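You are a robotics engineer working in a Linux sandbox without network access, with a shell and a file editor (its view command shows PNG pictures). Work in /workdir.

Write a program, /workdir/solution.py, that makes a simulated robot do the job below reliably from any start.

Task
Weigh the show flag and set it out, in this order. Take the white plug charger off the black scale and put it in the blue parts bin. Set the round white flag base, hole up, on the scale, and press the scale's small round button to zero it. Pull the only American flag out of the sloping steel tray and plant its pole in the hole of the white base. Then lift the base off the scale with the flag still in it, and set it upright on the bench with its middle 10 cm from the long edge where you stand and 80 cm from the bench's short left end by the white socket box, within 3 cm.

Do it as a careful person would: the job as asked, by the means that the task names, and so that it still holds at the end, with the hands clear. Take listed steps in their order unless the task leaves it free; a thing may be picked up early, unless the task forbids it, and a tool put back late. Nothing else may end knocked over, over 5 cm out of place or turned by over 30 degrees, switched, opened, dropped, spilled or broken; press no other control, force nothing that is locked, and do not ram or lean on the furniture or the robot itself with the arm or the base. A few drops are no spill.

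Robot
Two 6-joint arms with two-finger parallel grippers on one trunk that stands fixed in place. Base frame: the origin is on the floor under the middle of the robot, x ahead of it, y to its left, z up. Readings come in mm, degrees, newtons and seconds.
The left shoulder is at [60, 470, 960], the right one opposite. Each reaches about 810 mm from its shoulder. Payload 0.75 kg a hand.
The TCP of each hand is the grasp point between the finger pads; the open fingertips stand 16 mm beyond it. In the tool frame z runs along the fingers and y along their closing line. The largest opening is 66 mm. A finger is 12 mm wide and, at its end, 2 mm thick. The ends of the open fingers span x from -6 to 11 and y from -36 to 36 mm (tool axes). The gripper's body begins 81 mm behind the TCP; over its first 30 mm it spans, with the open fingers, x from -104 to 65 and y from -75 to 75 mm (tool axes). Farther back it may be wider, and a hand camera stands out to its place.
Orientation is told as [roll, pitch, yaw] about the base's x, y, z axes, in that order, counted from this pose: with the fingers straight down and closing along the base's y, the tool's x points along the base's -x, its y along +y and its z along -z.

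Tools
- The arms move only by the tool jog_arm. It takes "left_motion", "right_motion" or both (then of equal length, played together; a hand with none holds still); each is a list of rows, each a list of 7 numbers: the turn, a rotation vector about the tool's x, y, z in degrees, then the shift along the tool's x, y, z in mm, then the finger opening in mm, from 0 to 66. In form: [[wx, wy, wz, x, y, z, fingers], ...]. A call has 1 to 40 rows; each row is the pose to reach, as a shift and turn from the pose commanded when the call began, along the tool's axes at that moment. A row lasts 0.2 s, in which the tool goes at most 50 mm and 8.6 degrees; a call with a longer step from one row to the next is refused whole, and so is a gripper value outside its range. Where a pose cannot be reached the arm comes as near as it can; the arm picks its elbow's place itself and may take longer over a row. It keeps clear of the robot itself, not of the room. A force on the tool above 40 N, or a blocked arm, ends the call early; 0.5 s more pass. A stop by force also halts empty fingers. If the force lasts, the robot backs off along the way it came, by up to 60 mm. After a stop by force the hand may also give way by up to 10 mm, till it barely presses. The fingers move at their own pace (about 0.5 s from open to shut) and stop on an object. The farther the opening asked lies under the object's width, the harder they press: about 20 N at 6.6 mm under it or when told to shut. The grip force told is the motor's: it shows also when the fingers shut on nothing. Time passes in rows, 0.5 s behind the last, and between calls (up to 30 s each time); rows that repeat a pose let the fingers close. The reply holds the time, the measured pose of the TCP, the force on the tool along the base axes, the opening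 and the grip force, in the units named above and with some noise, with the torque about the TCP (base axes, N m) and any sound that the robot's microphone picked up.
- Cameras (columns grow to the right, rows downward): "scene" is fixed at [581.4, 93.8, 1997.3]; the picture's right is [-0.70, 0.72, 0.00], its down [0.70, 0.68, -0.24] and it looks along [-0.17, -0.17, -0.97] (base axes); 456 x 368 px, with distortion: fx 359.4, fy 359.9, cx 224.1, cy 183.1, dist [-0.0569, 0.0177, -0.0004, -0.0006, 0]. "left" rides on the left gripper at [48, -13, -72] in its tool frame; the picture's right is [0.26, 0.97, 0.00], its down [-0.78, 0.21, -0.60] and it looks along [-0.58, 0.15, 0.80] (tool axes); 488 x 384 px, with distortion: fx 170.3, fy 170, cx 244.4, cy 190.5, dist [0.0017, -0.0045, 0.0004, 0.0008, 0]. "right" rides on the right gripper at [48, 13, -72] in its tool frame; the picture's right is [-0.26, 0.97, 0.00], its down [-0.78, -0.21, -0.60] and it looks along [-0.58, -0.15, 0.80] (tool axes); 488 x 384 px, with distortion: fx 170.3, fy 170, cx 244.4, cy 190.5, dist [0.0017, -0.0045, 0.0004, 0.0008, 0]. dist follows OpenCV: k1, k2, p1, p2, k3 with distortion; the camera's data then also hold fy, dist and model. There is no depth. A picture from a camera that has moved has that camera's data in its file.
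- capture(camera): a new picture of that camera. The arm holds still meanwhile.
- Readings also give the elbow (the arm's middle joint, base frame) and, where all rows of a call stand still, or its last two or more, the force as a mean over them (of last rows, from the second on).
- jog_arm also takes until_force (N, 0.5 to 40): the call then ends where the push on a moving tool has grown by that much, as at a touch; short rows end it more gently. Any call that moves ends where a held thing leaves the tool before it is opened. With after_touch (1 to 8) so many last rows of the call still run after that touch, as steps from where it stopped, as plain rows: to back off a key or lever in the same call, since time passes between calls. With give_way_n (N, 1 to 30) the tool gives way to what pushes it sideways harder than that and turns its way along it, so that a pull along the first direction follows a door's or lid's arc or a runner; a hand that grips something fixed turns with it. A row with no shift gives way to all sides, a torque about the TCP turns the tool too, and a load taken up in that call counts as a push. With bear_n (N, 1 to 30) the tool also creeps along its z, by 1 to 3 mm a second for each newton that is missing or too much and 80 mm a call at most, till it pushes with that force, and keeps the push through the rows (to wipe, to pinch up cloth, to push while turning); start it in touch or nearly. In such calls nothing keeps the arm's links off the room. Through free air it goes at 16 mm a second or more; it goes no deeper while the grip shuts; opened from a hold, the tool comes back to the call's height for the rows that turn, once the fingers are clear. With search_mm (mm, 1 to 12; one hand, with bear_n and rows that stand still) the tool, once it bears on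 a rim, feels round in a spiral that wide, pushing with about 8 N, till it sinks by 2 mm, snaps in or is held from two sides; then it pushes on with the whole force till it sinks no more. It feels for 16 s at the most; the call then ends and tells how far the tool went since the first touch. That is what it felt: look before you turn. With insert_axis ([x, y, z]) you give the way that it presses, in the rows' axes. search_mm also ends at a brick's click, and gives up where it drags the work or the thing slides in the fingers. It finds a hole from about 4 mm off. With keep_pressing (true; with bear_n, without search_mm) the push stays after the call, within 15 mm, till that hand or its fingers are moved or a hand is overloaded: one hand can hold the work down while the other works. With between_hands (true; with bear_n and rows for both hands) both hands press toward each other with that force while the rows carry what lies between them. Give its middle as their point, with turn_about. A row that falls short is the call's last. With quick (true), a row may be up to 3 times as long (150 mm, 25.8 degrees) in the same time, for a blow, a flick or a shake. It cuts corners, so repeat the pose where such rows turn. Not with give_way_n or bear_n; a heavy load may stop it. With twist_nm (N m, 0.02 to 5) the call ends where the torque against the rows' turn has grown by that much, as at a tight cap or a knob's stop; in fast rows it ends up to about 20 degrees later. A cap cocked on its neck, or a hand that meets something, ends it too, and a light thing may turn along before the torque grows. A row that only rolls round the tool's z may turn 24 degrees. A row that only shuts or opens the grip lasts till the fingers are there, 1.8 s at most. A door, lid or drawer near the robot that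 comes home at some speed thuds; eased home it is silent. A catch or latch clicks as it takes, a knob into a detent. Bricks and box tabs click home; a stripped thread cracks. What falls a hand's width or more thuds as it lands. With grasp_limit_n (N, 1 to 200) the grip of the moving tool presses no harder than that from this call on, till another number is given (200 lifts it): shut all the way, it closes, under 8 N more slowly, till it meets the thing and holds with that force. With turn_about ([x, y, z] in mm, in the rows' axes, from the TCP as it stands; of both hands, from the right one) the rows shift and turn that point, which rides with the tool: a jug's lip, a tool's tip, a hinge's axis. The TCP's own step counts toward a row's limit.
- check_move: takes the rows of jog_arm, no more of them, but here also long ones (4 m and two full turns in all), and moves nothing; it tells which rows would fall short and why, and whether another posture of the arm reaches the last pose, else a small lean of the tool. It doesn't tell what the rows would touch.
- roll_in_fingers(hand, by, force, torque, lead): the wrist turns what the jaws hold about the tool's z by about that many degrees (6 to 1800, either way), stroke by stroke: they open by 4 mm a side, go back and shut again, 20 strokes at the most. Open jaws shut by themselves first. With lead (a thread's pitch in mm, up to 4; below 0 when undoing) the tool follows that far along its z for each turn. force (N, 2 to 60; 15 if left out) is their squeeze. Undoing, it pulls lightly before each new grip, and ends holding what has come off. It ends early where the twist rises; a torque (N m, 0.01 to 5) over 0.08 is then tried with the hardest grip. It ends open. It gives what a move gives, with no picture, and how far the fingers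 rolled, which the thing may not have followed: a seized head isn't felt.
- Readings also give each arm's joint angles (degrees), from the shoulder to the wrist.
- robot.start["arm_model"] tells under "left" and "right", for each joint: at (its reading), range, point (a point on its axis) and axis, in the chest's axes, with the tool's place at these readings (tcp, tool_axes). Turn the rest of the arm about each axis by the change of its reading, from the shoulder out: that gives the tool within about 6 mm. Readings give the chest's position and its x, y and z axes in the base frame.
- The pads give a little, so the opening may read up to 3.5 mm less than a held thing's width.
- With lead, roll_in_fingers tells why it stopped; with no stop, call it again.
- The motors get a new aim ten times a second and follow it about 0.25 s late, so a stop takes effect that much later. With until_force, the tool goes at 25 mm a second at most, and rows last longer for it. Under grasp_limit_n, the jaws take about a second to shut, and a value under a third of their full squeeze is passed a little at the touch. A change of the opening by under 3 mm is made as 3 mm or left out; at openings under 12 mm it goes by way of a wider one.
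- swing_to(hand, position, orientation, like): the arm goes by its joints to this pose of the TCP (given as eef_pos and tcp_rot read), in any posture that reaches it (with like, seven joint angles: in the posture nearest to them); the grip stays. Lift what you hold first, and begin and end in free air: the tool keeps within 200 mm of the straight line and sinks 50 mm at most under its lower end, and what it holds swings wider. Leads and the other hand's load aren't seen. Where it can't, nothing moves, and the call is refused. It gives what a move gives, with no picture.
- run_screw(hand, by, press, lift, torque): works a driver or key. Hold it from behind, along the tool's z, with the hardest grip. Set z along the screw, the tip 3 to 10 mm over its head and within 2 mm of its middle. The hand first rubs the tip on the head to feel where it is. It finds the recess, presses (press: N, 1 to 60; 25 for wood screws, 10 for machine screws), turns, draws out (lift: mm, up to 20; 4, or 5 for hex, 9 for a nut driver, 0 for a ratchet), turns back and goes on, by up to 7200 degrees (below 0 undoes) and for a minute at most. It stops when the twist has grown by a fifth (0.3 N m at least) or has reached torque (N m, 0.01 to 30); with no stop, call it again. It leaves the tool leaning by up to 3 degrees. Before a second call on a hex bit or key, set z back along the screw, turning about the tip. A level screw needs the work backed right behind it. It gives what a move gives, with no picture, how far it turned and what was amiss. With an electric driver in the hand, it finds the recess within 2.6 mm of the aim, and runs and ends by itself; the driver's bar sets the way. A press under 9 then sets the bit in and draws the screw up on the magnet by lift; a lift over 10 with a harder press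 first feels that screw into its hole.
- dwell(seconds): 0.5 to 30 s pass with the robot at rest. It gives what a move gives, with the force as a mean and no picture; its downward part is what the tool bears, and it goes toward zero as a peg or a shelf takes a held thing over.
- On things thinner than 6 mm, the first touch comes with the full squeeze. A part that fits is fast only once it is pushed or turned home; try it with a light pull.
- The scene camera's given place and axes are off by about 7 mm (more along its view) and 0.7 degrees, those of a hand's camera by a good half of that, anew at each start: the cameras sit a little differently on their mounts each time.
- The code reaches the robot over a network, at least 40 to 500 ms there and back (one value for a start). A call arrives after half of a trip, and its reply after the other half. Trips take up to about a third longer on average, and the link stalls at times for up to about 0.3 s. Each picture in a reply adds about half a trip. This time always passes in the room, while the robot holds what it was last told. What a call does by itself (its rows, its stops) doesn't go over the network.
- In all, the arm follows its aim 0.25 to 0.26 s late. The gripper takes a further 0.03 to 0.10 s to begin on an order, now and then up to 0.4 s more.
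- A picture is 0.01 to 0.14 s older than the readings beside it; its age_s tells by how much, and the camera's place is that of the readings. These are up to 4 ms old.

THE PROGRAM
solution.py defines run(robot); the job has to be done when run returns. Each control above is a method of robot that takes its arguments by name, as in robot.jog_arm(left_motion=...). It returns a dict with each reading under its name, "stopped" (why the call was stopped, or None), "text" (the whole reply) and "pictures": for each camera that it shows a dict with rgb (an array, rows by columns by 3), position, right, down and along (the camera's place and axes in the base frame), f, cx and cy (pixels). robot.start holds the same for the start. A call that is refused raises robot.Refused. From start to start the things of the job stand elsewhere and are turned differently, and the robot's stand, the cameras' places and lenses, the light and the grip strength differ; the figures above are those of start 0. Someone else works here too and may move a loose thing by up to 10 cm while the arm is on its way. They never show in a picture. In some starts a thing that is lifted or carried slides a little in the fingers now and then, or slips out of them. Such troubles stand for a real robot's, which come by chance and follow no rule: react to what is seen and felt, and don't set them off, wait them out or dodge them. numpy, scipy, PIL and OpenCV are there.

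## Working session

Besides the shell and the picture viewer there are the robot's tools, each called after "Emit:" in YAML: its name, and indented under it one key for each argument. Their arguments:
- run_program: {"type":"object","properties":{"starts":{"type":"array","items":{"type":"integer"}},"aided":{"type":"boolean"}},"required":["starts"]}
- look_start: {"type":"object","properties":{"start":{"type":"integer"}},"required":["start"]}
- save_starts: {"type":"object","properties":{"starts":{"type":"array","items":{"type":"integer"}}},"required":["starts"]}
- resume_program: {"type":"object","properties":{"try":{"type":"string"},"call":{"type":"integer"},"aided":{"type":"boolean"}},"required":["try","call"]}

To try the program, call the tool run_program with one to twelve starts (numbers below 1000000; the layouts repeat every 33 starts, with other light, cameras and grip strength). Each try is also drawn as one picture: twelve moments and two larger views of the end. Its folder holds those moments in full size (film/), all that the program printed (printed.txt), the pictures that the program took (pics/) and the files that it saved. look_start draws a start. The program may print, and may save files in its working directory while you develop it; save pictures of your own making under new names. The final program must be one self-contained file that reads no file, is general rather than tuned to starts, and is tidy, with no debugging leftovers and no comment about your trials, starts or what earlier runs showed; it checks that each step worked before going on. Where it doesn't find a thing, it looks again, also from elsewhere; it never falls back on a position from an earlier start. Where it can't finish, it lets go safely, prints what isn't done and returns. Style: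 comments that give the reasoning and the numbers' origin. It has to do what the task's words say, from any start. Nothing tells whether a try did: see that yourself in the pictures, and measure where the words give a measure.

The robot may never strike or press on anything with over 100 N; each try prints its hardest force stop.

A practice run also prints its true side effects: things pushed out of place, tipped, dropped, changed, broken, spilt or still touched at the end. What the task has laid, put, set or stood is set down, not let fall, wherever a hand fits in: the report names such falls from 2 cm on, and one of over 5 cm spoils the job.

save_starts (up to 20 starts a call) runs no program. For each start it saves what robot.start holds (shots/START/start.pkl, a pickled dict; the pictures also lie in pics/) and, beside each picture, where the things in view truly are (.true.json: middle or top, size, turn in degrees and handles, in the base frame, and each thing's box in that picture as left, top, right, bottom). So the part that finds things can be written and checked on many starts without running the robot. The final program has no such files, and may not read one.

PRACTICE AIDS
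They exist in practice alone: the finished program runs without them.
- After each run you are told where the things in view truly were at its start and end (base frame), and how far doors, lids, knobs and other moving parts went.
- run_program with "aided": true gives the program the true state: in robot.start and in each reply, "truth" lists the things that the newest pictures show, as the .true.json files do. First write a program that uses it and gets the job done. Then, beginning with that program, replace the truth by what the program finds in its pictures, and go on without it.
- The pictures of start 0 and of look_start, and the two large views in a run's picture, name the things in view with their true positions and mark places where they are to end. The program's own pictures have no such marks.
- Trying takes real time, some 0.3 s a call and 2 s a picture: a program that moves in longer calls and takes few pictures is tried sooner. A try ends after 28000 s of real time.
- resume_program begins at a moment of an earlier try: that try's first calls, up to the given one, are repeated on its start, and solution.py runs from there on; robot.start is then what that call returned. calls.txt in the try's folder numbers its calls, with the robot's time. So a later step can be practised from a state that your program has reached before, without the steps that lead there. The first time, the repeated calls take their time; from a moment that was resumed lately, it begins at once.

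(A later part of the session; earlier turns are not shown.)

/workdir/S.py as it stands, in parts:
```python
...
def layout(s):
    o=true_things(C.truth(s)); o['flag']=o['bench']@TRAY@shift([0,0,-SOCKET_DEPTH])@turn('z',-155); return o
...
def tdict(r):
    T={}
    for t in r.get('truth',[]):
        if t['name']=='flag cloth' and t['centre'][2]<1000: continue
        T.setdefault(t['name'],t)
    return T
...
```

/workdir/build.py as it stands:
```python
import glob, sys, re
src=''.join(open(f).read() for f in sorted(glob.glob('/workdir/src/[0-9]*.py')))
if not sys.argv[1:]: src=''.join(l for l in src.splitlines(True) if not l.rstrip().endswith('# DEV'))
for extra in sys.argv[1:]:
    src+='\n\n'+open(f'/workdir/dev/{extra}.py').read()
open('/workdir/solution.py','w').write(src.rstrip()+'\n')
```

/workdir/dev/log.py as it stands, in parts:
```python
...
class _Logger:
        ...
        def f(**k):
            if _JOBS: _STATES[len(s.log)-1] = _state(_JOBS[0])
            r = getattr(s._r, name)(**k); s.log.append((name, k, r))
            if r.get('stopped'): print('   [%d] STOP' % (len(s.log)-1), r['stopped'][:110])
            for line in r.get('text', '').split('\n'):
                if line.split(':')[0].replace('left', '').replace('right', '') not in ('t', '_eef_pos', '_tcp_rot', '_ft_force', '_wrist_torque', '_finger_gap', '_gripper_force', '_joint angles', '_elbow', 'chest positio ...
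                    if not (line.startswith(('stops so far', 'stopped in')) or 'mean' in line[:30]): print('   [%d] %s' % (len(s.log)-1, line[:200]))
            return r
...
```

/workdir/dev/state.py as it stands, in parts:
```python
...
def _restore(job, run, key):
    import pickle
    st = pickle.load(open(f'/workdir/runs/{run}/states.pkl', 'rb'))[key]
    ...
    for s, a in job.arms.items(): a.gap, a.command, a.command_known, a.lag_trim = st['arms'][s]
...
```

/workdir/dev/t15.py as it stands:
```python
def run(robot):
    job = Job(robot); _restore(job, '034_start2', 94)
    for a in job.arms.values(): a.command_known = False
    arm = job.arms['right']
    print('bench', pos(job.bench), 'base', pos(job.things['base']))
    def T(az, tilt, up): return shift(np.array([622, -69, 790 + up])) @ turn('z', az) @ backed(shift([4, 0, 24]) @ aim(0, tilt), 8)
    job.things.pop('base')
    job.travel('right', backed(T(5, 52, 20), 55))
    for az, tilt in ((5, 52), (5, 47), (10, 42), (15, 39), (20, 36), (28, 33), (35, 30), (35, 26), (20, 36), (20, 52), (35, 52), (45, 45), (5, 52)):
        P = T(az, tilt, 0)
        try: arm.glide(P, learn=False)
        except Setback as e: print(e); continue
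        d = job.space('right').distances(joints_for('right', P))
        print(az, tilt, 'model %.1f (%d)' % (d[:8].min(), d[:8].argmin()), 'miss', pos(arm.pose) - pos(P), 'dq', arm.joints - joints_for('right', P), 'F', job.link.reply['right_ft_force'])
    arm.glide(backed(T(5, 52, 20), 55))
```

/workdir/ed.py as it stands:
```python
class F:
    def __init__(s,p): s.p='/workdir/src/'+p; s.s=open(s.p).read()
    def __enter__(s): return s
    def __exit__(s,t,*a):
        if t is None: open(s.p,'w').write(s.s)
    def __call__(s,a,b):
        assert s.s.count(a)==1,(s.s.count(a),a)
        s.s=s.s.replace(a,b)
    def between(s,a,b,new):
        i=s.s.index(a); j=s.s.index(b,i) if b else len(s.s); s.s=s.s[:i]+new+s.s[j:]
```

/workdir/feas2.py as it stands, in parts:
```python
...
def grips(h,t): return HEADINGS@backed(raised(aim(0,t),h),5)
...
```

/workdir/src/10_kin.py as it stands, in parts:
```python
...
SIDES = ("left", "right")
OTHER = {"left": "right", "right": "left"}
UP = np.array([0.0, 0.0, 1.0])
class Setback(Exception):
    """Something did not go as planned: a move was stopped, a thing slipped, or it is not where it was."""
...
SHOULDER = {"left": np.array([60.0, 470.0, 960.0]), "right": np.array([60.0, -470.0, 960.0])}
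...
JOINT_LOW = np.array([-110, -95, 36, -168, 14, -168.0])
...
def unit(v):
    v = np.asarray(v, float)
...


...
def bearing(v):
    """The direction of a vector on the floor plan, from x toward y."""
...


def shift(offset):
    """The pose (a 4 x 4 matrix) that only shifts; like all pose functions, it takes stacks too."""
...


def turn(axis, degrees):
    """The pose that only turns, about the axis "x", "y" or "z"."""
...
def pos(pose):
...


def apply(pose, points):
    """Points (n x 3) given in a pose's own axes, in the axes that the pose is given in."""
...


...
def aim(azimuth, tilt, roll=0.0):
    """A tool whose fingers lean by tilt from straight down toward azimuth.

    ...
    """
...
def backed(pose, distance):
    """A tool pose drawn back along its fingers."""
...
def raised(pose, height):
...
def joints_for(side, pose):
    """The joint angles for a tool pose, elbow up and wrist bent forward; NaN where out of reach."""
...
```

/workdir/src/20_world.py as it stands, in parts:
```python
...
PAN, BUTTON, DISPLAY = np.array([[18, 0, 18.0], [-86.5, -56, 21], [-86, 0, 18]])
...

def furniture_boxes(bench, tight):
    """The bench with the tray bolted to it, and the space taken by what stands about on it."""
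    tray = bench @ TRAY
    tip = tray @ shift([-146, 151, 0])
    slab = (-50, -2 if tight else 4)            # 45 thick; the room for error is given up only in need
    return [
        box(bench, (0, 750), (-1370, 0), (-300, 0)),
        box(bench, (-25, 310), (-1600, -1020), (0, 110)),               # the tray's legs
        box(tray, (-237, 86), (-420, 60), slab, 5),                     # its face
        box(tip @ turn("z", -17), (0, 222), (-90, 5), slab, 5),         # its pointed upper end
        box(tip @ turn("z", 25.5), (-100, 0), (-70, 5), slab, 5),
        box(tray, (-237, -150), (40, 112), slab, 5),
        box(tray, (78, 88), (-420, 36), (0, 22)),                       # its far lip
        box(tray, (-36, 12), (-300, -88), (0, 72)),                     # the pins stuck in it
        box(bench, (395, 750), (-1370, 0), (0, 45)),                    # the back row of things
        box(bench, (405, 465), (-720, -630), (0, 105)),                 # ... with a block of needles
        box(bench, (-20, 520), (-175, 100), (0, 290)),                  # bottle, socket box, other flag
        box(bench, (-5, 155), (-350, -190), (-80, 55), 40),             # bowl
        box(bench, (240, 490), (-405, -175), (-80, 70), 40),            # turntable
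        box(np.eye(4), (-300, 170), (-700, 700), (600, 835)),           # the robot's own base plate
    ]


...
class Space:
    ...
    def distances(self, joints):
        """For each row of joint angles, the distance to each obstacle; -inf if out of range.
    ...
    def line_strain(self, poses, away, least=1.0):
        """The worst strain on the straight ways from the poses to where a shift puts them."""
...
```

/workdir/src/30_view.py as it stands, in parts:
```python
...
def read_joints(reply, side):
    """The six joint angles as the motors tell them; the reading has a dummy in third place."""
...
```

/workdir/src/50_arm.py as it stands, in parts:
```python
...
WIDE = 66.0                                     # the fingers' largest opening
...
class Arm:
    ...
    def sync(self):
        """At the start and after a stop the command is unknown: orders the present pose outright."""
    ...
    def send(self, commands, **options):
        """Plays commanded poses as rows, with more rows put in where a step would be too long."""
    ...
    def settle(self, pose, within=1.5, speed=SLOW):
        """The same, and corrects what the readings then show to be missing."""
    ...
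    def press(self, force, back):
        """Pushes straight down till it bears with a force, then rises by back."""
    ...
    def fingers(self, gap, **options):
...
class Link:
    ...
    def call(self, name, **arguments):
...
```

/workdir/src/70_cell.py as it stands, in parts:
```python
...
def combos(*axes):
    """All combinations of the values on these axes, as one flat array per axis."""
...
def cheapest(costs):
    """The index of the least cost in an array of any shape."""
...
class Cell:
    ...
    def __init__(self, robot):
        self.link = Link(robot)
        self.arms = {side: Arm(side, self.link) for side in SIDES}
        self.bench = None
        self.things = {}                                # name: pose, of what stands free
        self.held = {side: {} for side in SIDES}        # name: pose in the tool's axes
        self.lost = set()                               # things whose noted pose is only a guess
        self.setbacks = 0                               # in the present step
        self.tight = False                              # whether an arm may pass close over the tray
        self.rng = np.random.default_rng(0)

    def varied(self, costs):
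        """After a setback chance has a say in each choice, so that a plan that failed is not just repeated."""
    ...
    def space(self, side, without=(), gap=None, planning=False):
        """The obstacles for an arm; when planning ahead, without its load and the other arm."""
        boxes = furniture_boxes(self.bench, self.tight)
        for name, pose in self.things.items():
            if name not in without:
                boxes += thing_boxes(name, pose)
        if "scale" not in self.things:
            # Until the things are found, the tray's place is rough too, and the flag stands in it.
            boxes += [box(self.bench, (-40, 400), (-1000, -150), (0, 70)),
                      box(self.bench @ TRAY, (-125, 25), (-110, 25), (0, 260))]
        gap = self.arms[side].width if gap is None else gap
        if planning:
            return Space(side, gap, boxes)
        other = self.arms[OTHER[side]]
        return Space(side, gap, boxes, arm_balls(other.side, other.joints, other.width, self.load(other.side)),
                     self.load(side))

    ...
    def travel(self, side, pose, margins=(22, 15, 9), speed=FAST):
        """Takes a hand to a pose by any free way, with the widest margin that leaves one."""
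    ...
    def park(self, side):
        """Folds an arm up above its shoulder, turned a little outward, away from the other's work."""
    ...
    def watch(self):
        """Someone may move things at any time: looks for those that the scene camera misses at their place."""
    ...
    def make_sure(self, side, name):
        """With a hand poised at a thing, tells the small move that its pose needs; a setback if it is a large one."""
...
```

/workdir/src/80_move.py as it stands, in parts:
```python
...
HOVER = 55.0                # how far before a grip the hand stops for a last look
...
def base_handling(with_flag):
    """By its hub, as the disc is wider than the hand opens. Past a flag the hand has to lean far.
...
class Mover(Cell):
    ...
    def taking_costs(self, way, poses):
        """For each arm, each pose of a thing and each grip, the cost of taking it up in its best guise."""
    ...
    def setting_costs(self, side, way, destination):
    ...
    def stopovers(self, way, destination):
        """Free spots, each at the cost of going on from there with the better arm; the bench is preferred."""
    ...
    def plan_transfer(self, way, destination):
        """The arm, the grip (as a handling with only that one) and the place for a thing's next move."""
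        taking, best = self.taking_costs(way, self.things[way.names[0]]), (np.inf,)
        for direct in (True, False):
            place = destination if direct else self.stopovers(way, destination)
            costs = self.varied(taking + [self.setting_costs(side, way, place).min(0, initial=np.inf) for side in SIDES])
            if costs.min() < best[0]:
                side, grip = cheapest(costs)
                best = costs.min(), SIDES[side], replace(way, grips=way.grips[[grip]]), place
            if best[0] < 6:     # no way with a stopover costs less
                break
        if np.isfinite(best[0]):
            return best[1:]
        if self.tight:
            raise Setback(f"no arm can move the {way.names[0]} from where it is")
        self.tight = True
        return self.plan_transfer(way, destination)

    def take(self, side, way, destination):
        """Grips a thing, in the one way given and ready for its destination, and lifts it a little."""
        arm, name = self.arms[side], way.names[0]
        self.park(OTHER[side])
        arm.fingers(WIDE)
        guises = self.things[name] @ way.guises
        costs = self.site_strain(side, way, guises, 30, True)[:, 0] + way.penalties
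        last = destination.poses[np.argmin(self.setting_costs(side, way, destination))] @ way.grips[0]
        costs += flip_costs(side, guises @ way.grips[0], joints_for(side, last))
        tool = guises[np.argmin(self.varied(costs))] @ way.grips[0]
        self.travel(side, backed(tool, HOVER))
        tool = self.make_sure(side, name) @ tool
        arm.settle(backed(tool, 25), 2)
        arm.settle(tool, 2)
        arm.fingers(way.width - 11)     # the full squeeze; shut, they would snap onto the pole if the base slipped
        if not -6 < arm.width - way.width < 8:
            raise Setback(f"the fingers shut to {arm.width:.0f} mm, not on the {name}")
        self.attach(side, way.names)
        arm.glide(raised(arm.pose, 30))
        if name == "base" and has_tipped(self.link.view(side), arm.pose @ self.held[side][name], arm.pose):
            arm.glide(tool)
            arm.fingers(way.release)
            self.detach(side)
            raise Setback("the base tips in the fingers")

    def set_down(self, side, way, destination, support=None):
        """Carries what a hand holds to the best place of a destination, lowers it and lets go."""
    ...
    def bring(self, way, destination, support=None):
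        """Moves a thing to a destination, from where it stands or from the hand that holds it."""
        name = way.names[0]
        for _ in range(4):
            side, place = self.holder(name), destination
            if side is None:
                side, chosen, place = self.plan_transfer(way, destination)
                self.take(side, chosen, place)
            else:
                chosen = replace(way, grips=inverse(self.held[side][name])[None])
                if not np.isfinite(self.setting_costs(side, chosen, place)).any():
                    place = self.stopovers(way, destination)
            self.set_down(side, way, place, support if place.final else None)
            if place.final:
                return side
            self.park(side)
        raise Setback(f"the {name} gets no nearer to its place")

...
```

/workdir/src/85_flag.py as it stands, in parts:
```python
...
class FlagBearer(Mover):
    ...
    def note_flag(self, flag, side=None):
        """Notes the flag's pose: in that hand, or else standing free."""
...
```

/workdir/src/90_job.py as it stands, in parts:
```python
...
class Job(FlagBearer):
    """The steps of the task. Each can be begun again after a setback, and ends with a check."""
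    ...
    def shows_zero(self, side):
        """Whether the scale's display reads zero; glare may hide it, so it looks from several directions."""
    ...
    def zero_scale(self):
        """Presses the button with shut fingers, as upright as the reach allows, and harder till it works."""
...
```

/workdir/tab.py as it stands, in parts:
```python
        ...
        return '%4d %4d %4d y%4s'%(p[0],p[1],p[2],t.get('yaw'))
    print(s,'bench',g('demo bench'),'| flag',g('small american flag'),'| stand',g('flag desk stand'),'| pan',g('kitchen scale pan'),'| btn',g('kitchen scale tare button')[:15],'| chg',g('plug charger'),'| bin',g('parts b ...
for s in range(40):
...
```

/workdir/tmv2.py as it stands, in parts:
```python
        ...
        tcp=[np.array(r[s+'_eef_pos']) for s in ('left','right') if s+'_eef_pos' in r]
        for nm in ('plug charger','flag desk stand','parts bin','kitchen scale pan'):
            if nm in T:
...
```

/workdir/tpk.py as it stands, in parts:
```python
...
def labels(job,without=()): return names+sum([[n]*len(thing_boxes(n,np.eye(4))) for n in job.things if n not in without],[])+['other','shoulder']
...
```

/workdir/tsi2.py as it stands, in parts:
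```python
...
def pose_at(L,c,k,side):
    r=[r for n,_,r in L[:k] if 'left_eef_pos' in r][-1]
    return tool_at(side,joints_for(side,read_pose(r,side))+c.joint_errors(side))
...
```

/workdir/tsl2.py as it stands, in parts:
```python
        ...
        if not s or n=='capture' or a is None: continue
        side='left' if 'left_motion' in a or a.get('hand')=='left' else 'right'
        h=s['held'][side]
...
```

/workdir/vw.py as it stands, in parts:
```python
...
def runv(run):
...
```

View /workdir/v/a.png

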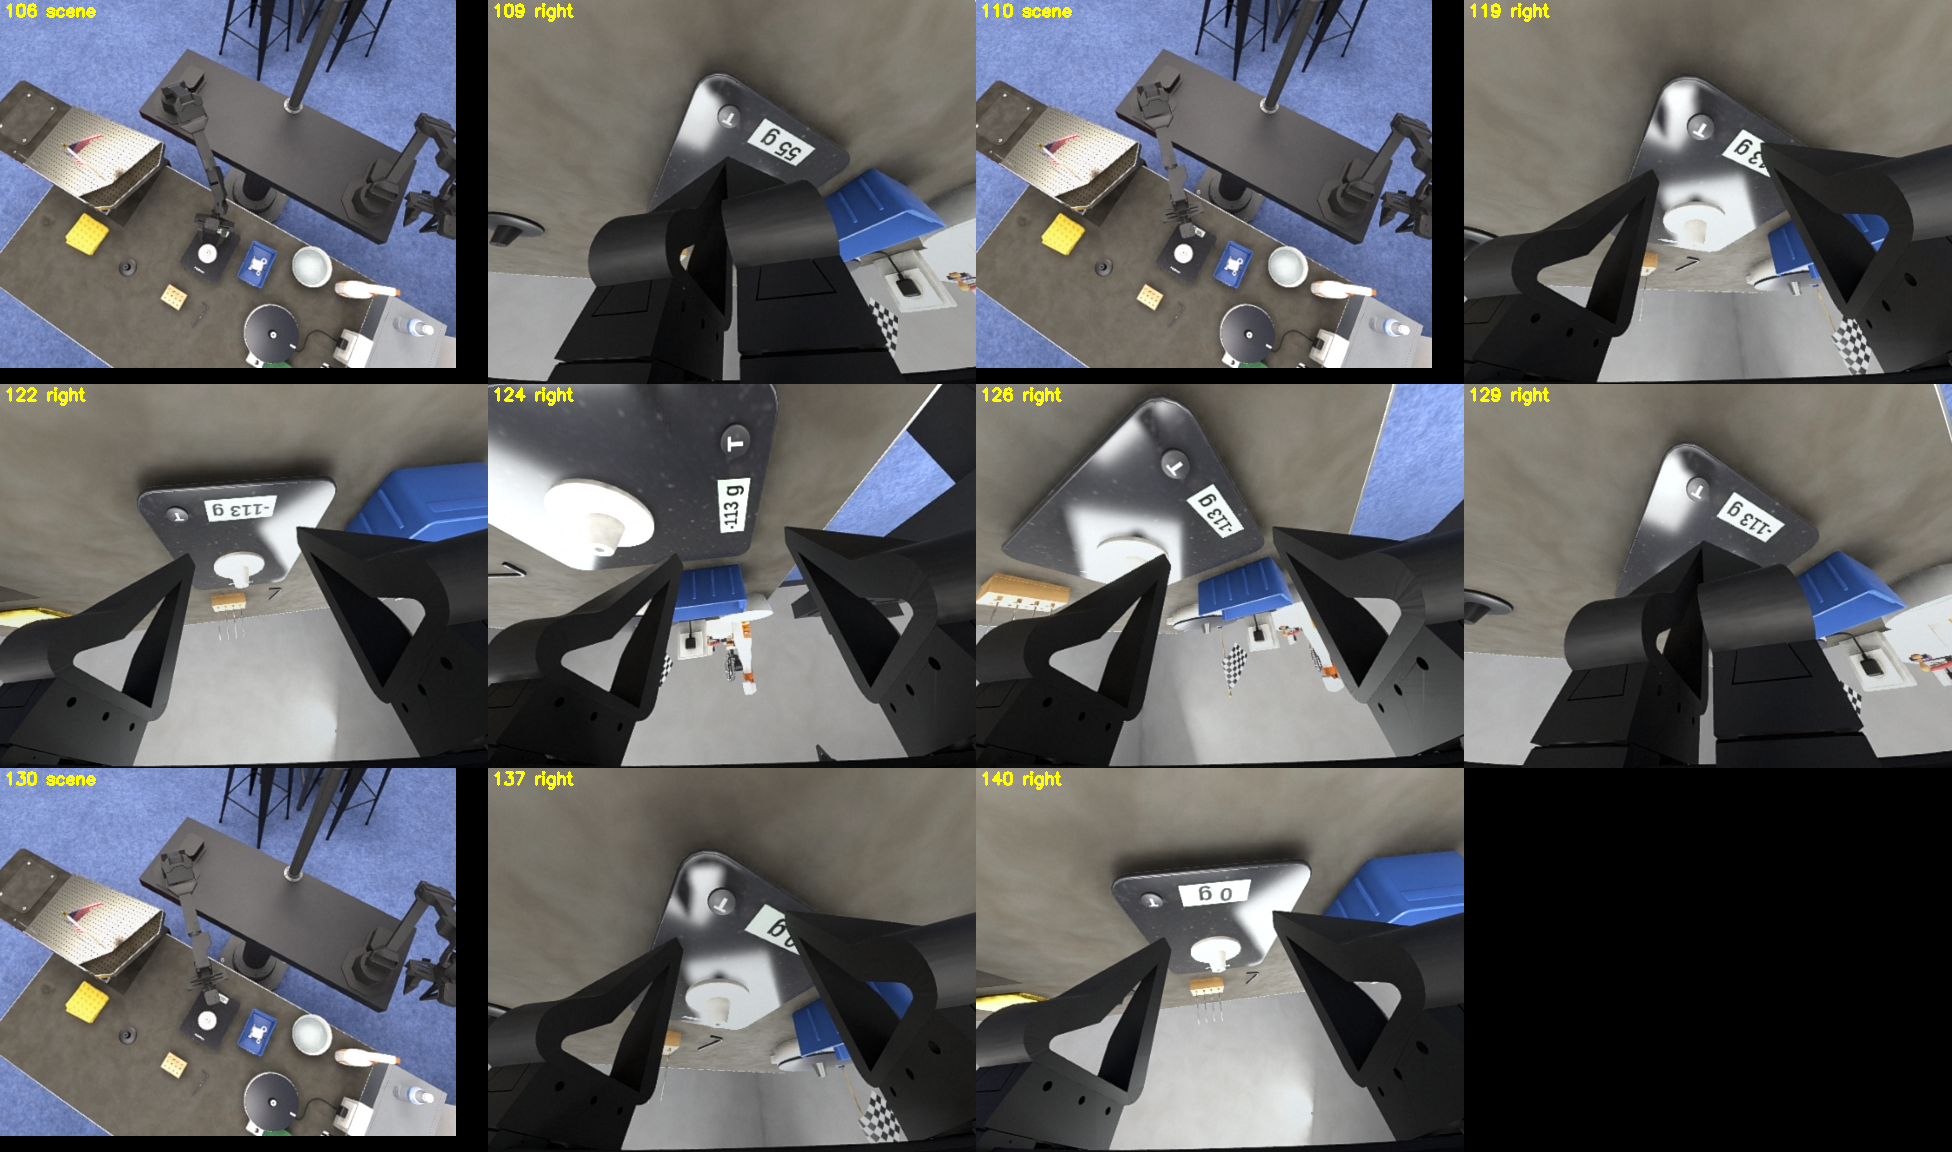

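```bash
cd /workdir && export OMP_NUM_THREADS=1 && cat > tpr.py <<'E'
from tsi2 import *
import os
for d in [d for p in sys.argv[1:] for d in sorted(glob.glob('runs/'+p+'*'))]:
    run=os.path.basename(d)
    try: L,V,st,c=runv(run)
    except Exception: continue
    for k,(n,a,r) in enumerate(L):
        if n=='jog_arm' and 'bear_n' in a:
            side='left' if 'left_motion' in a else 'right'
            P0,P1,P2=(pose_at(L,c,j,side) for j in (k,k+1,k+2)); tip=lambda P:apply(P,[[1.5,0,16]])[0]
            T0=[tdict(L[j][2]) for j in range(k) if L[j][0]=='capture']; T1=[tdict(L[j][2]) for j in range(k,len(L)) if L[j][0]=='capture']
            b0=[T['kitchen scale pan']['top'] for T in T0 if 'kitchen scale pan' in T][-1]; b1=[T['kitchen scale pan']['top'] for T in T1 if 'kitchen scale pan' in T][0]
            bt=[T['kitchen scale tare button']['centre'] for T in T0 if 'kitchen scale tare button' in T][-1]
            J=read_joints(L[k-1][2] if 'left_eef_pos' in L[k-1][2] else r,side); f=np.array(r[side+'_ft_force'])-L[k-1][2].get(side+'_ft_force',0)
            rad=unit((tip(P0)-SHOULDER[side])*[1,1,0]); tan=np.cross(UP,rad); B=np.array([rad,tan,UP])
            print(run[:13].ljust(13),side[0],a['bear_n'],'lean',(B@P0[:3,2])[:2].round(2),'aim',(B@(tip(P0)-bt)).round(0),'slide',(B@(tip(P1)-tip(P0))).round(0),'back',(B@(tip(P2)-tip(P0))).round(0),'scale',np.subtract(b1,b0)[:2],'J',J[[2,3,4,5]].round(),'click' in str(r.get('heard')),'dF',f.round())
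E
python tpr.py 030 031 036 038 041 046
```

```text
030_start19   l 8 lean [0. 0.] aim [-1. -1.  5.] slide [ 1.  0. -7.] back [-8.  0. 24.] scale [0. 0.] J [ 70.   0.  67. -21.] True dF [-3.  4.  7.]
030_start22   l 8 lean [-0. -0.] aim [-1. -1.  7.] slide [ 1.  0. -8.] back [-5.  0. 25.] scale [0. 0.] J [74. -3. 67. 12.] True dF [ 3. -4.  8.]
030_start24   r 8 lean [-0. -0.] aim [4. 8. 2.] slide [ 1. -1. -1.] back [-1.  0. 33.] scale [0. 0.] J [ 41.  -4.  80. -56.] True dF [ 2.  2. 16.]
030_start8    l 8 lean [0.26 0.01] aim [8. 1. 7.] slide [ 6.  0. -6.] back [-3. -0. 18.] scale [0. 0.] J [65. -0. 56. -3.] True dF [-7. 10. 15.]
031_start17   r 8 lean [ 0.49 -0.01] aim [ 3. -2.  7.] slide [10.  1. -2.] back [ 2.  2. 19.] scale [0. 0.] J [58. -2. 41.  3.] True dF [ 6.  6. 16.]
031_start21   r 8 lean [-0. -0.] aim [ 3. -1.  6.] slide [ 2.  1. -5.] back [-4.  1. 25.] scale [0. 0.] J [ 45.  -2.  79. -41.] True dF [20. 23. 13.]
031_start25   r 8 lean [0.01 0.  ] aim [ 0. -0.  7.] slide [ 1. -0. -7.] back [-5. -0. 24.] scale [0. 0.] J [ 46.   3.  80. -44.] True dF [4. 4. 8.]
031_start31   l 8 lean [-0. -0.] aim [ 1. -5.  5.] slide [ 5.  0. -7.] back [ 1.  0. 21.] scale [0. 0.] J [ 44.  -0.  81. -55.] True dF [ 11. -15.  20.]
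031_start32   l 8 lean [ 0. -0.] aim [-5.  1.  6.] slide [ 0. -0. -8.] back [-6.  1. 25.] scale [0. 0.] J [ 72.  -2.  66. -20.] True dF [-4.  3.  8.]
038_start0    l 8 lean [ 0.01 -0.  ] aim [-4. -3.  5.] slide [ 5.  0. -6.] back [-3.  1. 24.] scale [0. 0.] J [ 64.  -4.  70. -23.] True dF [ 3. -4.  8.]
038_start11   r 8 lean [ 0. -0.] aim [-8.  2.  7.] slide [ 0. -0. -8.] back [-6. -1. 33.] scale [0. 0.] J [116.  -1.  45.   1.] True dF [-4. -3. 11.]
038_start13   r 8 lean [0. 0.] aim [-4.  2.  7.] slide [ 1. -0. -7.] back [-6. -0. 33.] scale [0. 0.] J [114.  -0.  47.   7.] True dF [-0. -1.  9.]
038_start16   l 8 lean [ 0.26 -0.01] aim [9. 1. 7.] slide [ 2. -0. -6.] back [-7. -1. 14.] scale [0. 0.] J [50. -1. 64.  4.] True dF [ 2. -4.  8.]
041_start100  l 8 lean [0.25 0.04] aim [8. 1. 7.] slide [ 1.  0. -6.] back [-6.  1. 22.] scale [0. 0.] J [69.  4. 54. -6.] True dF [-3.  4.  6.]
041_start101  l 8 lean [ 0. -0.] aim [ 4. -1.  7.] slide [ 3.  1. -8.] back [-3.  1. 22.] scale [0. 0.] J [67.  2. 70. -7.] True dF [-9. 12. 17.]
041_start103  r 8 lean [0.25 0.04] aim [6. 2. 6.] slide [ 2. -0. -5.] back [-6. -1. 20.] scale [0. 0.] J [ 66.   2.  55. -13.] True dF [6. 6. 8.]
041_start104  l 8 lean [0.26 0.  ] aim [5. 0. 8.] slide [ 1.  0. -8.] back [-7. -0. 12.] scale [0. 0.] J [59.  3. 57. -0.] True dF [-3.  2.  6.]
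041_start105  r 8 lean [0. 0.] aim [-2. -4.  7.] slide [ 1. -0. -7.] back [-4. -1. 23.] scale [0. 0.] J [51.  1. 76. 30.] True dF [-2. -2.  6.]
041_start106  l 8 lean [0.26 0.04] aim [7. 4. 7.] slide [ 1.  0. -6.] back [-7.  1. 19.] scale [0. 0.] J [68.  1. 54. -8.] True dF [-2. -0.  5.]
041_start107  l 8 lean [0.26 0.01] aim [ 7. -1.  6.] slide [ 7.  0. -5.] back [-1.  0. 19.] scale [0. 0.] J [65. -0. 56. -3.] True dF [-1.  1. 20.]
046_start102  l 8 lean [-0.01  0.  ] aim [-4.  5.  6.] slide [ 0. -0. -6.] back [-8. -0. 25.] scale [0. 0.] J [ 83.  -2.  60. -16.] True dF [ 2. -1.  6.]
046_start108  r 8 lean [0. 0.] aim [-2.  3.  6.] slide [ 2.  0. -6.] back [-5.  0. 26.] scale [0. 0.] J [83. -1. 61. 12.] True dF [ 4.  0. 10.]
046_start109  l 8 lean [0.25 0.06] aim [4. 3. 7.] slide [ 1.  0. -7.] back [-7.  2. 15.] scale [0. 0.] J [51.  3. 63. 75.] True dF [ 3. -2.  8.]
046_start110  r 8 lean [ 0. -0.] aim [-1.  2.  7.] slide [ 1. -0. -8.] back [-8. -0. 33.] scale [0. 0.] J [115.  -2.  46.   2.] True dF [-2. -1. 10.]
046_start111  r 8 lean [ 0. -0.] aim [ 4. -3.  6.] slide [ 0.  0. -6.] back [-5.  0. 22.] scale [0. 0.] J [46. -0. 81. 92.] True dF [6. 8. 8.]
046_start112  r 8 lean [0.01 0.  ] aim [1. 2. 7.] slide [ 1. -0. -7.] back [-7. -0. 32.] scale [0. 0.] J [113.   0.  47.   8.] True dF [-1. -2. 11.]
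046_start123  r 8 lean [ 0.26 -0.  ] aim [8. 5. 7.] slide [10. -1. -5.] back [-0. -0. 15.] scale [-4. -4.] J [68. -4. 52.  2.] True dF [ 3.  3. 18.]
046_start123  r 16 lean [0.26 0.  ] aim [16.  6.  8.] slide [ 5. -0. -6.] back [-8.  1.  8.] scale [-6. -4.] J [68. -4. 52.  2.] True dF [-4. -2. 14.]
046_start143  r 8 lean [ 0. -0.] aim [-7.  3.  7.] slide [ 1.  0. -7.] back [-6.  0. 35.] scale [0. 0.] J [116.  -1.  45.  15.] True dF [ 1. -0. 10.]
```

```bash
cd /workdir && export OMP_NUM_THREADS=1 && cat dev/t10.py; python - <<'E'
from ed import F
with F('50_arm.py') as r:
    r.between("    def press(self, force, back):","    def fingers(self",'''    def press(self, force, back):
        """Pushes straight down till something clicks or it bears with a force, then rises by back."""
        self.sync()
        down, clicks = -UP @ self.command[:3, :3], self.link.clicks
        try:
            for _ in range(6):
                if self.link.clicks == clicks:
                    self.send([self.command] * 2, bear_n=force, insert_axis=down.tolist())
            self.send([raised(self.command, back * k / 4) for k in range(1, 5)])
        finally:
            self.command_known = False      # the robot has shifted it to make the force

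''')
E
cat > dev/t11.py <<'E'
def _run(robot):
    job = Job(robot); _restore(job, '046_start123', 'base_to_scale')
    for k in range(3):
        job.zero_scale()
E
python build.py state log t11
```

```text
def run(robot):
    job = Job(robot); _restore(job, '027_start17', 209)
    for a in job.arms.values(): a.command_known = False
    job.recover()
    print(job.persist(job.set_out), job.persist(job.clear_hands))
```

Emit:
resume_program:
  try: "046_start123"
  call: 105
  aided: true

```text
start 123: the program ran to its end; ended at 310 s after 43 calls; force stops 0; side effects: none; picture: runs/047_start123/film.png
truly, at the start (base frame, mm): plug charger middle [537.0, 20.0, 820.0], turned 90.0 degrees; parts bin middle [508.0, 184.0, 822.0], turned 93.0 degrees; flag desk stand middle [637.0, -223.0, 806.0], turned 19.0 degrees; kitchen scale pan top [565.0, 0.0, 808.0], turned -90.0 degrees; small american flag middle [539.0, -480.0, 1082.0], turned -57.0 degrees; white stand's hole top [637.0, -223.0, 797.0], turned 19.0 degrees; demo bench top [710.0, -40.0, 790.0], turned 90.0 degrees; degreaser spray trigger middle [397.0, 584.0, 1015.0], turned to -0.0 degrees (shut 0.0, open 20.0); degreaser spray middle [410.0, 550.0, 925.0], turned -70.0 degrees; sponge bowl middle [410.0, 375.0, 815.0], turned 90.0 degrees; flag cloth middle [500.0, -528.0, 1110.0], its own corners [[541.0, -486.0, 1093.0], [463.0, -561.0, 1035.0], [428.0, -497.0, 1094.0], [540.0, -510.0, 1191.0]], 41% lying open; display turntable plug middle [605.0, 579.0, 880.0], turned 0.0 degrees
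truly, at the end (base frame, mm): plug charger middle [506.0, 196.0, 809.0], turned 103.0 degrees; parts bin middle [508.0, 184.0, 822.0], turned 93.0 degrees; flag desk stand middle [566.0, -3.0, 824.0], turned 61.0 degrees; kitchen scale pan top [565.0, 0.0, 808.0], turned -90.0 degrees; kitchen scale tare button middle [461.0, -55.0, 809.0], slid to -0.0 (shut 0.0, open 2.0); small american flag middle [539.0, -480.0, 1082.0], turned -57.0 degrees; white stand's hole top [566.0, -3.0, 815.0], turned 61.0 degrees; demo bench top [710.0, -40.0, 790.0], turned 90.0 degrees; kitchen scale middle [547.0, 0.0, 799.0], turned -90.0 degrees; bolt middle [509.0, 169.0, 803.0], turned -177.0 degrees; degreaser spray trigger middle [397.0, 584.0, 1015.0], turned to -0.0 degrees (shut 0.0, open 20.0); locating pin middle [752.0, -39.0, 845.0], turned 90.0 degrees; locating pin middle [752.0, -21.0, 845.0], turned 90.0 degrees; locating pin middle [752.0, -57.0, 845.0], turned 90.0 degrees; locating pin middle [752.0, -3.0, 845.0], turned 90.0 degrees; pin block middle [770.0, -30.0, 803.0], turned 90.0 degrees
truly, parts that move: degreaser spray trigger turns from 0 (shut) to 20 (open) degrees: -0 at the start, -0 to -0 on the way, -0 at the end; turntable plate turns from 0 (shut) to 360 (open) degrees: 0.3 at the start, 0.3 to 0.3 on the way, 0.3 at the end; kitchen scale tare button slides from 0 (shut) to 2 (open) mm: -0 at the start, -0 to 1.6 on the way, -0 at the end
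   [8] heard: click
zero 0.21981575
zero 0.9549561
   [22] heard: click
zero 0.23251481
zero 0.9567929
   [36] heard: click
zero 0.13976312
zero 0.957753
calls 43 pics 15 cpu 1
```

```bash
cd /workdir && export OMP_NUM_THREADS=1 && python - <<'E'
from ed import F
with F('90_job.py') as r:
    r.between("    def zero_scale(self):","    def plant_flag",'''    def zero_scale(self):
        """Presses the button with shut fingers, as upright as the reach allows, and harder till it clicks."""
        self.watch()
        azimuth, tilt, roll = combos(np.arange(0, 360, 15), [0, 15, 30, 45], [0, 90, 180, 270])
        # A leaning hand touches with its lowest corner, and slides forward by some mm as it presses.
        tips = np.c_[1.5 + 5 * np.cos(np.radians(roll)) * (tilt > 0), 0 * tilt, 16 + 0 * tilt]
        tools = (self.things["scale"] @ shift(BUTTON + 4 * UP) @ turn("z", azimuth)
                 @ shift(np.outer(tilt > 0, [-2.5, 0, 0])) @ aim(0 * tilt, tilt, roll) @ shift(-tips))
        costs = np.array([self.space(side, gap=0, planning=True).line_strain(tools, 45 * UP) for side in SIDES])
        if not np.isfinite(costs).any():
            raise Setback("no hand can reach the scale's button")
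        side, best = cheapest(self.varied(costs + tilt / 8))
        side, tool = SIDES[side], tools[best]
        arm = self.arms[side]
        self.park(OTHER[side])
        force, clicks = 8, self.link.clicks
        for _ in range(3):
            arm.fingers(0)
            self.travel(side, raised(tool, 45))
            tool = self.make_sure(side, "scale") @ tool
            arm.settle(tool, 1.5)
            arm.press(force, 60)
            arm.fingers(WIDE)
            self.link.call("dwell", seconds=2)      # the display is slow
            if self.shows_zero(side):
                return
            force += 10 * (self.link.clicks == clicks)
        if self.link.clicks == clicks:
            raise Setback("the scale does not go to zero")
        print("The scale's button clicked, but its display could not be read as zero.")

''')
E
sed -n 30,158p src/10_kin.py; python tpr.py 047
```

```text
# bent: stretched out, either one is singular and the arm no longer follows a straight line.
JOINT_LOW = np.array([-110, -95, 36, -168, 14, -168.0])
JOINT_HIGH = np.array([110, 64, 165, 168, 120, 168.0])
# About how far the hand's outer parts travel for one degree of each joint, in mm.
JOINT_LEVER = np.array([10, 10, 7, 3, 3.5, 2.0])


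def unit(v):
    v = np.asarray(v, float)
    return v / np.linalg.norm(v, axis=-1, keepdims=True)


def wrap(degrees, period=360):
    return (degrees + period / 2) % period - period / 2


def bearing(v):
    """The direction of a vector on the floor plan, from x toward y."""
    return np.degrees(np.arctan2(v[..., 1], v[..., 0]))


def shift(offset):
    """The pose (a 4 x 4 matrix) that only shifts; like all pose functions, it takes stacks too."""
    offset = np.asarray(offset, float)
    pose = np.tile(np.eye(4), offset.shape[:-1] + (1, 1))
    pose[..., :3, 3] = offset
    return pose


def turn(axis, degrees):
    """The pose that only turns, about the axis "x", "y" or "z"."""
    angle = np.radians(degrees)
    i, j = {"x": (1, 2), "y": (2, 0), "z": (0, 1)}[axis]
    pose = np.tile(np.eye(4), np.shape(angle) + (1, 1))
    pose[..., i, i] = pose[..., j, j] = np.cos(angle)
    pose[..., j, i], pose[..., i, j] = np.sin(angle), -np.sin(angle)
    return pose


def swivel(rotation_vector):
    """The pose that only turns, by a rotation vector in degrees."""
    rotation_vector = np.asarray(rotation_vector, float)
    pose = np.tile(np.eye(4), rotation_vector.shape[:-1] + (1, 1))
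    pose[..., :3, :3] = Rotation.from_rotvec(rotation_vector, degrees=True).as_matrix()
    return pose


def turn_of(pose):
    """The rotation vector of a pose, in degrees."""
    return Rotation.from_matrix(pose[..., :3, :3]).as_rotvec(degrees=True)


def pos(pose):
    return pose[..., :3, 3]


def apply(pose, points):
    """Points (n x 3) given in a pose's own axes, in the axes that the pose is given in."""
    return np.asarray(points, float) @ np.swapaxes(pose[..., :3, :3], -1, -2) + pos(pose)[..., None, :]


def inverse(pose):
    return np.linalg.inv(pose)


def aim(azimuth, tilt, roll=0.0):
    """A tool whose fingers lean by tilt from straight down toward azimuth.

    With no roll the fingers close along a level line and the hand's camera is on the underside.
    """
    return turn("z", azimuth) @ turn("y", 180.0 - np.asarray(tilt)) @ turn("z", roll)


def backed(pose, distance):
    """A tool pose drawn back along its fingers."""
    return pose @ shift([0, 0, -distance])


def raised(pose, height):
    return shift(height * UP) @ pose


def blend(first, last, shares):
    """Poses on the straight way from one pose to another."""
    shares = np.asarray(shares, float)[:, None]
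    poses = first @ swivel(shares * turn_of(inverse(first) @ last))
    poses[:, :3, 3] = pos(first) + shares * (pos(last) - pos(first))
    return poses


def links(side, joints):
    """The elbow's place, the wrist's place and the tool's pose at these joint angles."""
    q = np.moveaxis(np.asarray(joints, float), -1, 0)
    elbow = shift(SHOULDER[side]) @ turn("z", q[0]) @ turn("y", q[1]) @ shift(UPPER_ARM)
    wrist = elbow @ turn("y", q[2]) @ shift(FOREARM * UP)
    tool = wrist @ turn("z", q[3]) @ turn("y", q[4]) @ turn("z", q[5]) @ shift(HAND * UP)
    return pos(elbow), pos(wrist), tool


def tool_at(side, joints):
    return links(side, joints)[2]


def joints_for(side, pose):
    """The joint angles for a tool pose, elbow up and wrist bent forward; NaN where out of reach."""
    wrist = pos(pose) - HAND * pose[..., :3, 2] - SHOULDER[side]
    upper, crank = np.linalg.norm(UPPER_ARM), np.degrees(np.arctan2(UPPER_ARM[0], UPPER_ARM[2]))
    span = np.linalg.norm(wrist, axis=-1)
    with np.errstate(invalid="ignore"):
        bend = np.degrees(np.arccos((span ** 2 - upper ** 2 - FOREARM ** 2) / (2 * upper * FOREARM)))
        rise = np.degrees(np.arccos((span ** 2 + upper ** 2 - FOREARM ** 2) / (2 * upper * span)))
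        waist, elbow = bearing(wrist), bend + crank
        shoulder = np.degrees(np.arccos(wrist[..., 2] / span)) - rise - crank
    hand = turn("y", -shoulder - elbow) @ turn("z", -waist) @ pose
    pitch = np.degrees(np.arccos(np.clip(hand[..., 2, 2], -1, 1)))
    roll = np.degrees(np.arctan2(hand[..., 2, 1], -hand[..., 2, 0]))
    return np.stack([waist, shoulder, elbow, bearing(hand[..., :3, 2]), pitch, roll], -1)


def wrist_reach(joints):
    """How far the wrist lies before the vertical through the shoulder."""
    shoulder, forearm = np.radians(joints[..., 1]), np.radians(joints[..., 1] + joints[..., 2])
    return UPPER_ARM[0] * np.cos(shoulder) + UPPER_ARM[2] * np.sin(shoulder) + FOREARM * np.sin(forearm)


def in_range(joints):
    return np.all((joints >= JOINT_LOW) & (joints <= JOINT_HIGH), axis=-1)


047_start123  r 8 lean [0.26 0.  ] aim [8. 6. 8.] slide [ 0. -0. -4.] back [-6.  0. 22.] scale [0. 0.] J [68. -4. 52.  1.] True dF [-0. -1.  2.]
047_start123  r 8 lean [0.26 0.  ] aim [8. 5. 7.] slide [ 1.  0. -4.] back [-5.  2. 23.] scale [0. 0.] J [68. -4. 52.  2.] True dF [-3. -2.  1.]
047_start123  r 8 lean [0.26 0.01] aim [9. 4. 7.] slide [ 0. -0. -4.] back [-9.  0. 21.] scale [0. 0.] J [67. -4. 52.  1.] True dF [-1. -1.  3.]
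```

```bash
cd /workdir && export OMP_NUM_THREADS=1 && python - <<'E'
from ed import F
with F('90_job.py') as r:
    r.between("        # A leaning hand touches with","        costs = np.array([self.space(side, gap=0",'''        tips = np.c_[1.5 + 5 * np.cos(np.radians(roll)) * (tilt > 0), 0 * tilt, 16 + 0 * tilt]      # the lowest corner
        tools = self.things["scale"] @ shift(BUTTON + 4 * UP) @ aim(azimuth, tilt, roll) @ shift(-tips)
''')
E
cat tfe4.py tpk.py; python - <<'E'
from S import *
for s in range(33):
    o=layout(s); b=pos(o['bench']); print(s,b[:2],'base',pos(o['base'])[:2],(pos(o['base'])-b)[:2],'dist R %.0f L %.0f'%tuple(np.linalg.norm((pos(o['base'])-SHOULDER[k])[:2]) for k in ('right','left')),'charger R %.0f L %.0f'%tuple(np.linalg.norm((pos(o['charger'])-SHOULDER[k])[:2]) for k in ('right','left')))
E
```

```text
from tfeas import *
for s,seed in eval(sys.argv[1]):
    t=time.time(); print(s,seed,' | '.join(trial(s,seed)),'%.0fs'%(time.time()-t),flush=True)
from toff import *
names=['bench','legs','face','tip1','tip2','tray3','lip','pins','backrow','needles','bottle','bowl','turntable','plate']
def labels(job,without=()): return names+sum([[n]*len(thing_boxes(n,np.eye(4))) for n in job.things if n not in without],[])+['other','shoulder']
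if __name__=='__main__':
  for run,key in (('038_start11',219),('038_start13',245)):
    job=job_at(run,key); a=job.arms['right']; sp=job.space('right'); nm=labels(job)
    d=sp.distances(a.joints); print(a.joints.round(),[(nm[i],d[i].round(1)) for i in np.argsort(d)[:5]])
    g=np.array([-10,-38,95,0,100,0.]); d=sp.distances(g); print(g,[(nm[i],d[i].round(1)) for i in np.argsort(d)[:5]])
    print('left',job.arms['left'].joints.round())
0 [335. 845.] base [533.  37.] [ 198. -808.] dist R 693 L 641 charger R 851 L 571
1 [335. 645.] base [ 555. -126.] [ 220. -771.] dist R 603 L 775 charger R 690 L 575
2 [335. 745.] base [622. -69.] [ 287. -814.] dist R 690 L 779 charger R 698 L 527
3 [335. 745.] base [586. -91.] [ 251. -836.] dist R 648 L 769 charger R 782 L 505
4 [385. 695.] base [ 512. -181.] [ 127. -876.] dist R 536 L 793 charger R 681 L 589
5 [335. 745.] base [493. -82.] [ 158. -827.] dist R 581 L 702 charger R 766 L 614
6 [335. 645.] base [ 572. -218.] [ 237. -863.] dist R 571 L 858 charger R 666 L 649
7 [335. 645.] base [ 415. -110.] [  80. -755.] dist R 506 L 680 charger R 688 L 577
8 [335. 745.] base [502. -87.] [ 167. -832.] dist R 585 L 711 charger R 752 L 597
9 [335. 445.] base [ 606. -423.] [ 271. -868.] dist R 548 L 1047 charger R 584 L 834
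10 [335. 745.] base [ 605. -131.] [ 270. -876.] dist R 642 L 811 charger R 781 L 632
11 [285. 395.] base [ 454. -398.] [ 169. -793.] dist R 401 L 953 charger R 466 L 816
12 [335. 645.] base [ 624. -183.] [ 289. -828.] dist R 633 L 863 charger R 671 L 655
13 [285. 395.] base [ 570. -356.] [ 285. -751.] dist R 523 L 971 charger R 477 L 739
14 [335. 545.] base [ 579. -160.] [ 244. -705.] dist R 605 L 816 charger R 625 L 636
15 [385. 595.] base [ 525. -262.] [ 140. -857.] dist R 509 L 867 charger R 691 L 639
16 [335. 745.] base [ 556. -134.] [ 221. -879.] dist R 599 L 782 charger R 777 L 628
17 [385. 695.] base [ 617. -126.] [ 232. -821.] dist R 655 L 816 charger R 756 L 676
18 [335. 645.] base [ 647. -202.] [ 312. -847.] dist R 645 L 892 charger R 693 L 677
19 [335. 745.] base [553. -33.] [ 218. -778.] dist R 659 L 704 charger R 742 L 533
20 [385. 795.] base [549. -69.] [ 164. -864.] dist R 632 L 728 charger R 843 L 638
21 [335. 645.] base [ 448. -218.] [ 113. -863.] dist R 463 L 790 charger R 671 L 654
22 [385. 795.] base [548. -63.] [ 163. -858.] dist R 635 L 723 charger R 762 L 526
23 [335. 545.] base [ 633. -308.] [ 298. -853.] dist R 595 L 966 charger R 601 L 727
24 [335. 645.] base [ 637. -223.] [ 302. -868.] dist R 628 L 902 charger R 678 L 662
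25 [335. 645.] base [ 602. -235.] [ 267. -880.] dist R 591 L 889 charger R 675 L 659
26 [385. 795.] base [480.  20.] [  95. -775.] dist R 645 L 616 charger R 836 L 532
27 [385. 695.] base [ 564. -164.] [ 179. -859.] dist R 590 L 810 charger R 748 L 591
28 [335. 445.] base [ 581. -366.] [ 246. -811.] dist R 531 L 985 charger R 604 L 848
29 [385. 595.] base [ 507. -175.] [ 122. -770.] dist R 536 L 785 charger R 664 L 666
30 [385. 595.] base [ 649. -199.] [ 264. -794.] dist R 648 L 891 charger R 616 L 672
31 [335. 645.] base [ 440. -210.] [ 105. -855.] dist R 460 L 779 charger R 689 L 576
32 [335. 745.] base [ 478. -119.] [ 143. -864.] dist R 546 L 722 charger R 746 L 530
```

```bash
cd /workdir && export OMP_NUM_THREADS=1 && cat > tfe6.py <<'E'
from tfeas import *
from tpk import labels
job=base_job; o=layout(2); job.bench=o.pop('bench'); fl=o.pop('flag'); job.things=o; job.note_flag(fl); del job.things['charger']; job.tight=False
for low in (36,30,24):
  JOINT_LOW[2]=low
  for side in SIDES:
    sp=job.space(side,('base',),WIDE,True); nm=labels(job,('base',))
    out=[]
    for tilt in range(24,66,4):
        az=np.arange(0,360,2.); tools=job.things['base']@turn('z',az)@backed(shift([4,0,24])@aim(0,tilt),8)
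        J=joints_for(side,tools); d=np.maximum(sp.distances(J),sp.floors); d[:,0]+=20; c=d.min(1); k=np.argmax(c)
        if np.isfinite(c[k]): out.append('t%d az%d %.0f %s e%.0f'%(tilt,bearing(tools[k,:3,2]),c[k],nm[d[k].argmin()],J[k,2]))
    print(low,side,' | '.join(out))
E
python tfe6.py
```

```text
36 left 
36 right t32 az29 -13 tip1 e41 | t36 az22 -11 tip1 e47 | t40 az8 -7 tip2 e46 | t44 az6 -4 tip2 e49 | t48 az6 -1 tip2 e54 | t52 az6 1 tip2 e57 | t56 az6 -0 tip2 e60 | t60 az7 -0 tip2 e64 | t64 az8 -4 tip2 e66
30 left 
30 right t32 az29 -13 tip1 e41 | t36 az22 -11 tip1 e47 | t40 az8 -7 tip2 e46 | t44 az6 -4 tip2 e49 | t48 az6 -1 tip2 e54 | t52 az6 1 tip2 e57 | t56 az6 -0 tip2 e60 | t60 az7 -0 tip2 e64 | t64 az8 -4 tip2 e66
24 left 
24 right t32 az29 -13 tip1 e41 | t36 az22 -11 tip1 e47 | t40 az8 -7 tip2 e46 | t44 az6 -4 tip2 e49 | t48 az6 -1 tip2 e54 | t52 az6 1 tip2 e57 | t56 az6 -0 tip2 e60 | t60 az7 -0 tip2 e64 | t64 az8 -4 tip2 e66
```

```bash
cd /workdir && export OMP_NUM_THREADS=1 && cat > tfe7.py <<'E'
from tfeas import *
from tpk import labels
job=base_job
for dx in (-8,-4,0,4,8):
  row=[]
  for dy in (-8,-4,0,4,8):
    o={k:shift([dx,dy,0])@v for k,v in layout(2).items()}; job.bench=o.pop('bench'); fl=o.pop('flag'); job.things=o; job.note_flag(fl); del job.things['charger']; job.tight=True
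    way=base_handling(False); sp=job.space('right',('base',),WIDE,True); nm=labels(job,('base',))
    tools=(job.things['base']@way.guises)[:,None]@way.grips
    ds=[]
    for T in (tools,raised(tools,15),raised(tools,30),backed(tools,22),backed(tools,HOVER)):
        ds.append(np.maximum(sp.distances(joints_for('right',T)),sp.floors))
    d=np.min(ds,0); d[...,0]+=20; c=d.min(-1); k=cheapest(-c)
    row.append('%5.1f %s %.0f'%(c[k],nm[d[k].argmin()],job.taking_costs(way,job.things['base']).min()))
  print(dx,' | '.join(row))
E
python tfe7.py
```

```text
-8   8.8 tip2 1 |   7.3 tip2 2 |   5.8 tip2 2 |   3.2 tip2 2 |   1.0 tip2 inf
-4   8.7 tip2 2 |   6.6 tip2 2 |   4.0 tip2 2 |   2.3 tip2 2 |   0.6 tip2 inf
0   7.3 tip2 2 |   5.3 tip2 2 |   3.6 tip2 2 |   1.8 tip2 3 |  -1.2 tip2 inf
4   6.6 tip2 2 |   4.9 tip2 2 |   2.3 tip2 2 |  -0.7 tip2 inf |  -3.8 tip2 inf
8   5.7 tip2 2 |   2.8 tip2 2 |  -0.2 tip2 inf |  -3.3 tip2 inf |  -5.6 tip2 inf
```

```bash
cd /workdir && export OMP_NUM_THREADS=1 && python - <<'E'
from ed import F
with F('20_world.py') as r:
    r("def furniture_boxes(bench, tight):","def furniture_boxes(bench, daring):")
    r("    slab = (-50, -2 if tight else 4)            # 45 thick; the room for error is given up only in need\n",
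      "    slab = (-50, 4 - daring)                    # 45 thick; the room for error is given up only in need\n")
with F('70_cell.py') as r:
    r("        self.tight = False                              # whether an arm may pass close over the tray\n",
      "        self.daring = 0                                 # how many mm lower an arm may pass over the tray\n")
    r("self.bench, self.tight)","self.bench, self.daring)")
with F('80_move.py') as r:
    r.between("        taking, best = self.taking_costs(way","    def take(self",'''        for self.daring in (0, 6, 11):      # the arms' balls are some mm thicker than the arms
            taking, best = self.taking_costs(way, self.things[way.names[0]]), (np.inf,)
            for direct in (True, False):
                place = destination if direct else self.stopovers(way, destination)
                setting = [self.setting_costs(side, way, place).min(0, initial=np.inf) for side in SIDES]
                costs = self.varied(taking + setting)
                if costs.min() < best[0]:
                    side, grip = cheapest(costs)
                    best = costs.min(), SIDES[side], replace(way, grips=way.grips[[grip]]), place
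                if best[0] < 6:     # no way with a stopover costs less
                    break
            if np.isfinite(best[0]):
                return best[1:]
        raise Setback(f"no arm can move the {way.names[0]} from where it is")

''')
    r('''            self.set_down(side, way, place, support if place.final else None)
''','''            self.set_down(side, way, place, support if place.final else None)
            self.daring = 0
''')
E
sed -i 's/job.tight=False/job.daring=0/' tfeas.py; (python tfeas.py '[2]' '[0,1]'; timeout 500 python tfeas.py 'range(0,33,2)' '[2,3]' | grep -c . ) & timeout 500 python tfeas.py 'range(33)' '[5,6]' > v/feas.txt; wait; grep -c . v/feas.txt; grep FAIL v/feas.txt
```

```text
2 0 l1+1 | r2+1 | plant 0/0 | l1+1 6s
2 1 l1+1 | FAIL no arm can move the base from where it is 12s
34
66
10 5 l3+2 | FAIL no arm can move the base from where it is 11s
10 6 l4+2 | FAIL no arm can move the base from where it is 11s
16 5 FAIL no arm can move the charger from where it is 15s
16 6 FAIL no arm can move the charger from where it is 15s
17 5 FAIL no arm can move the charger from where it is 12s
24 6 FAIL no arm can move the charger from where it is 11s
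```

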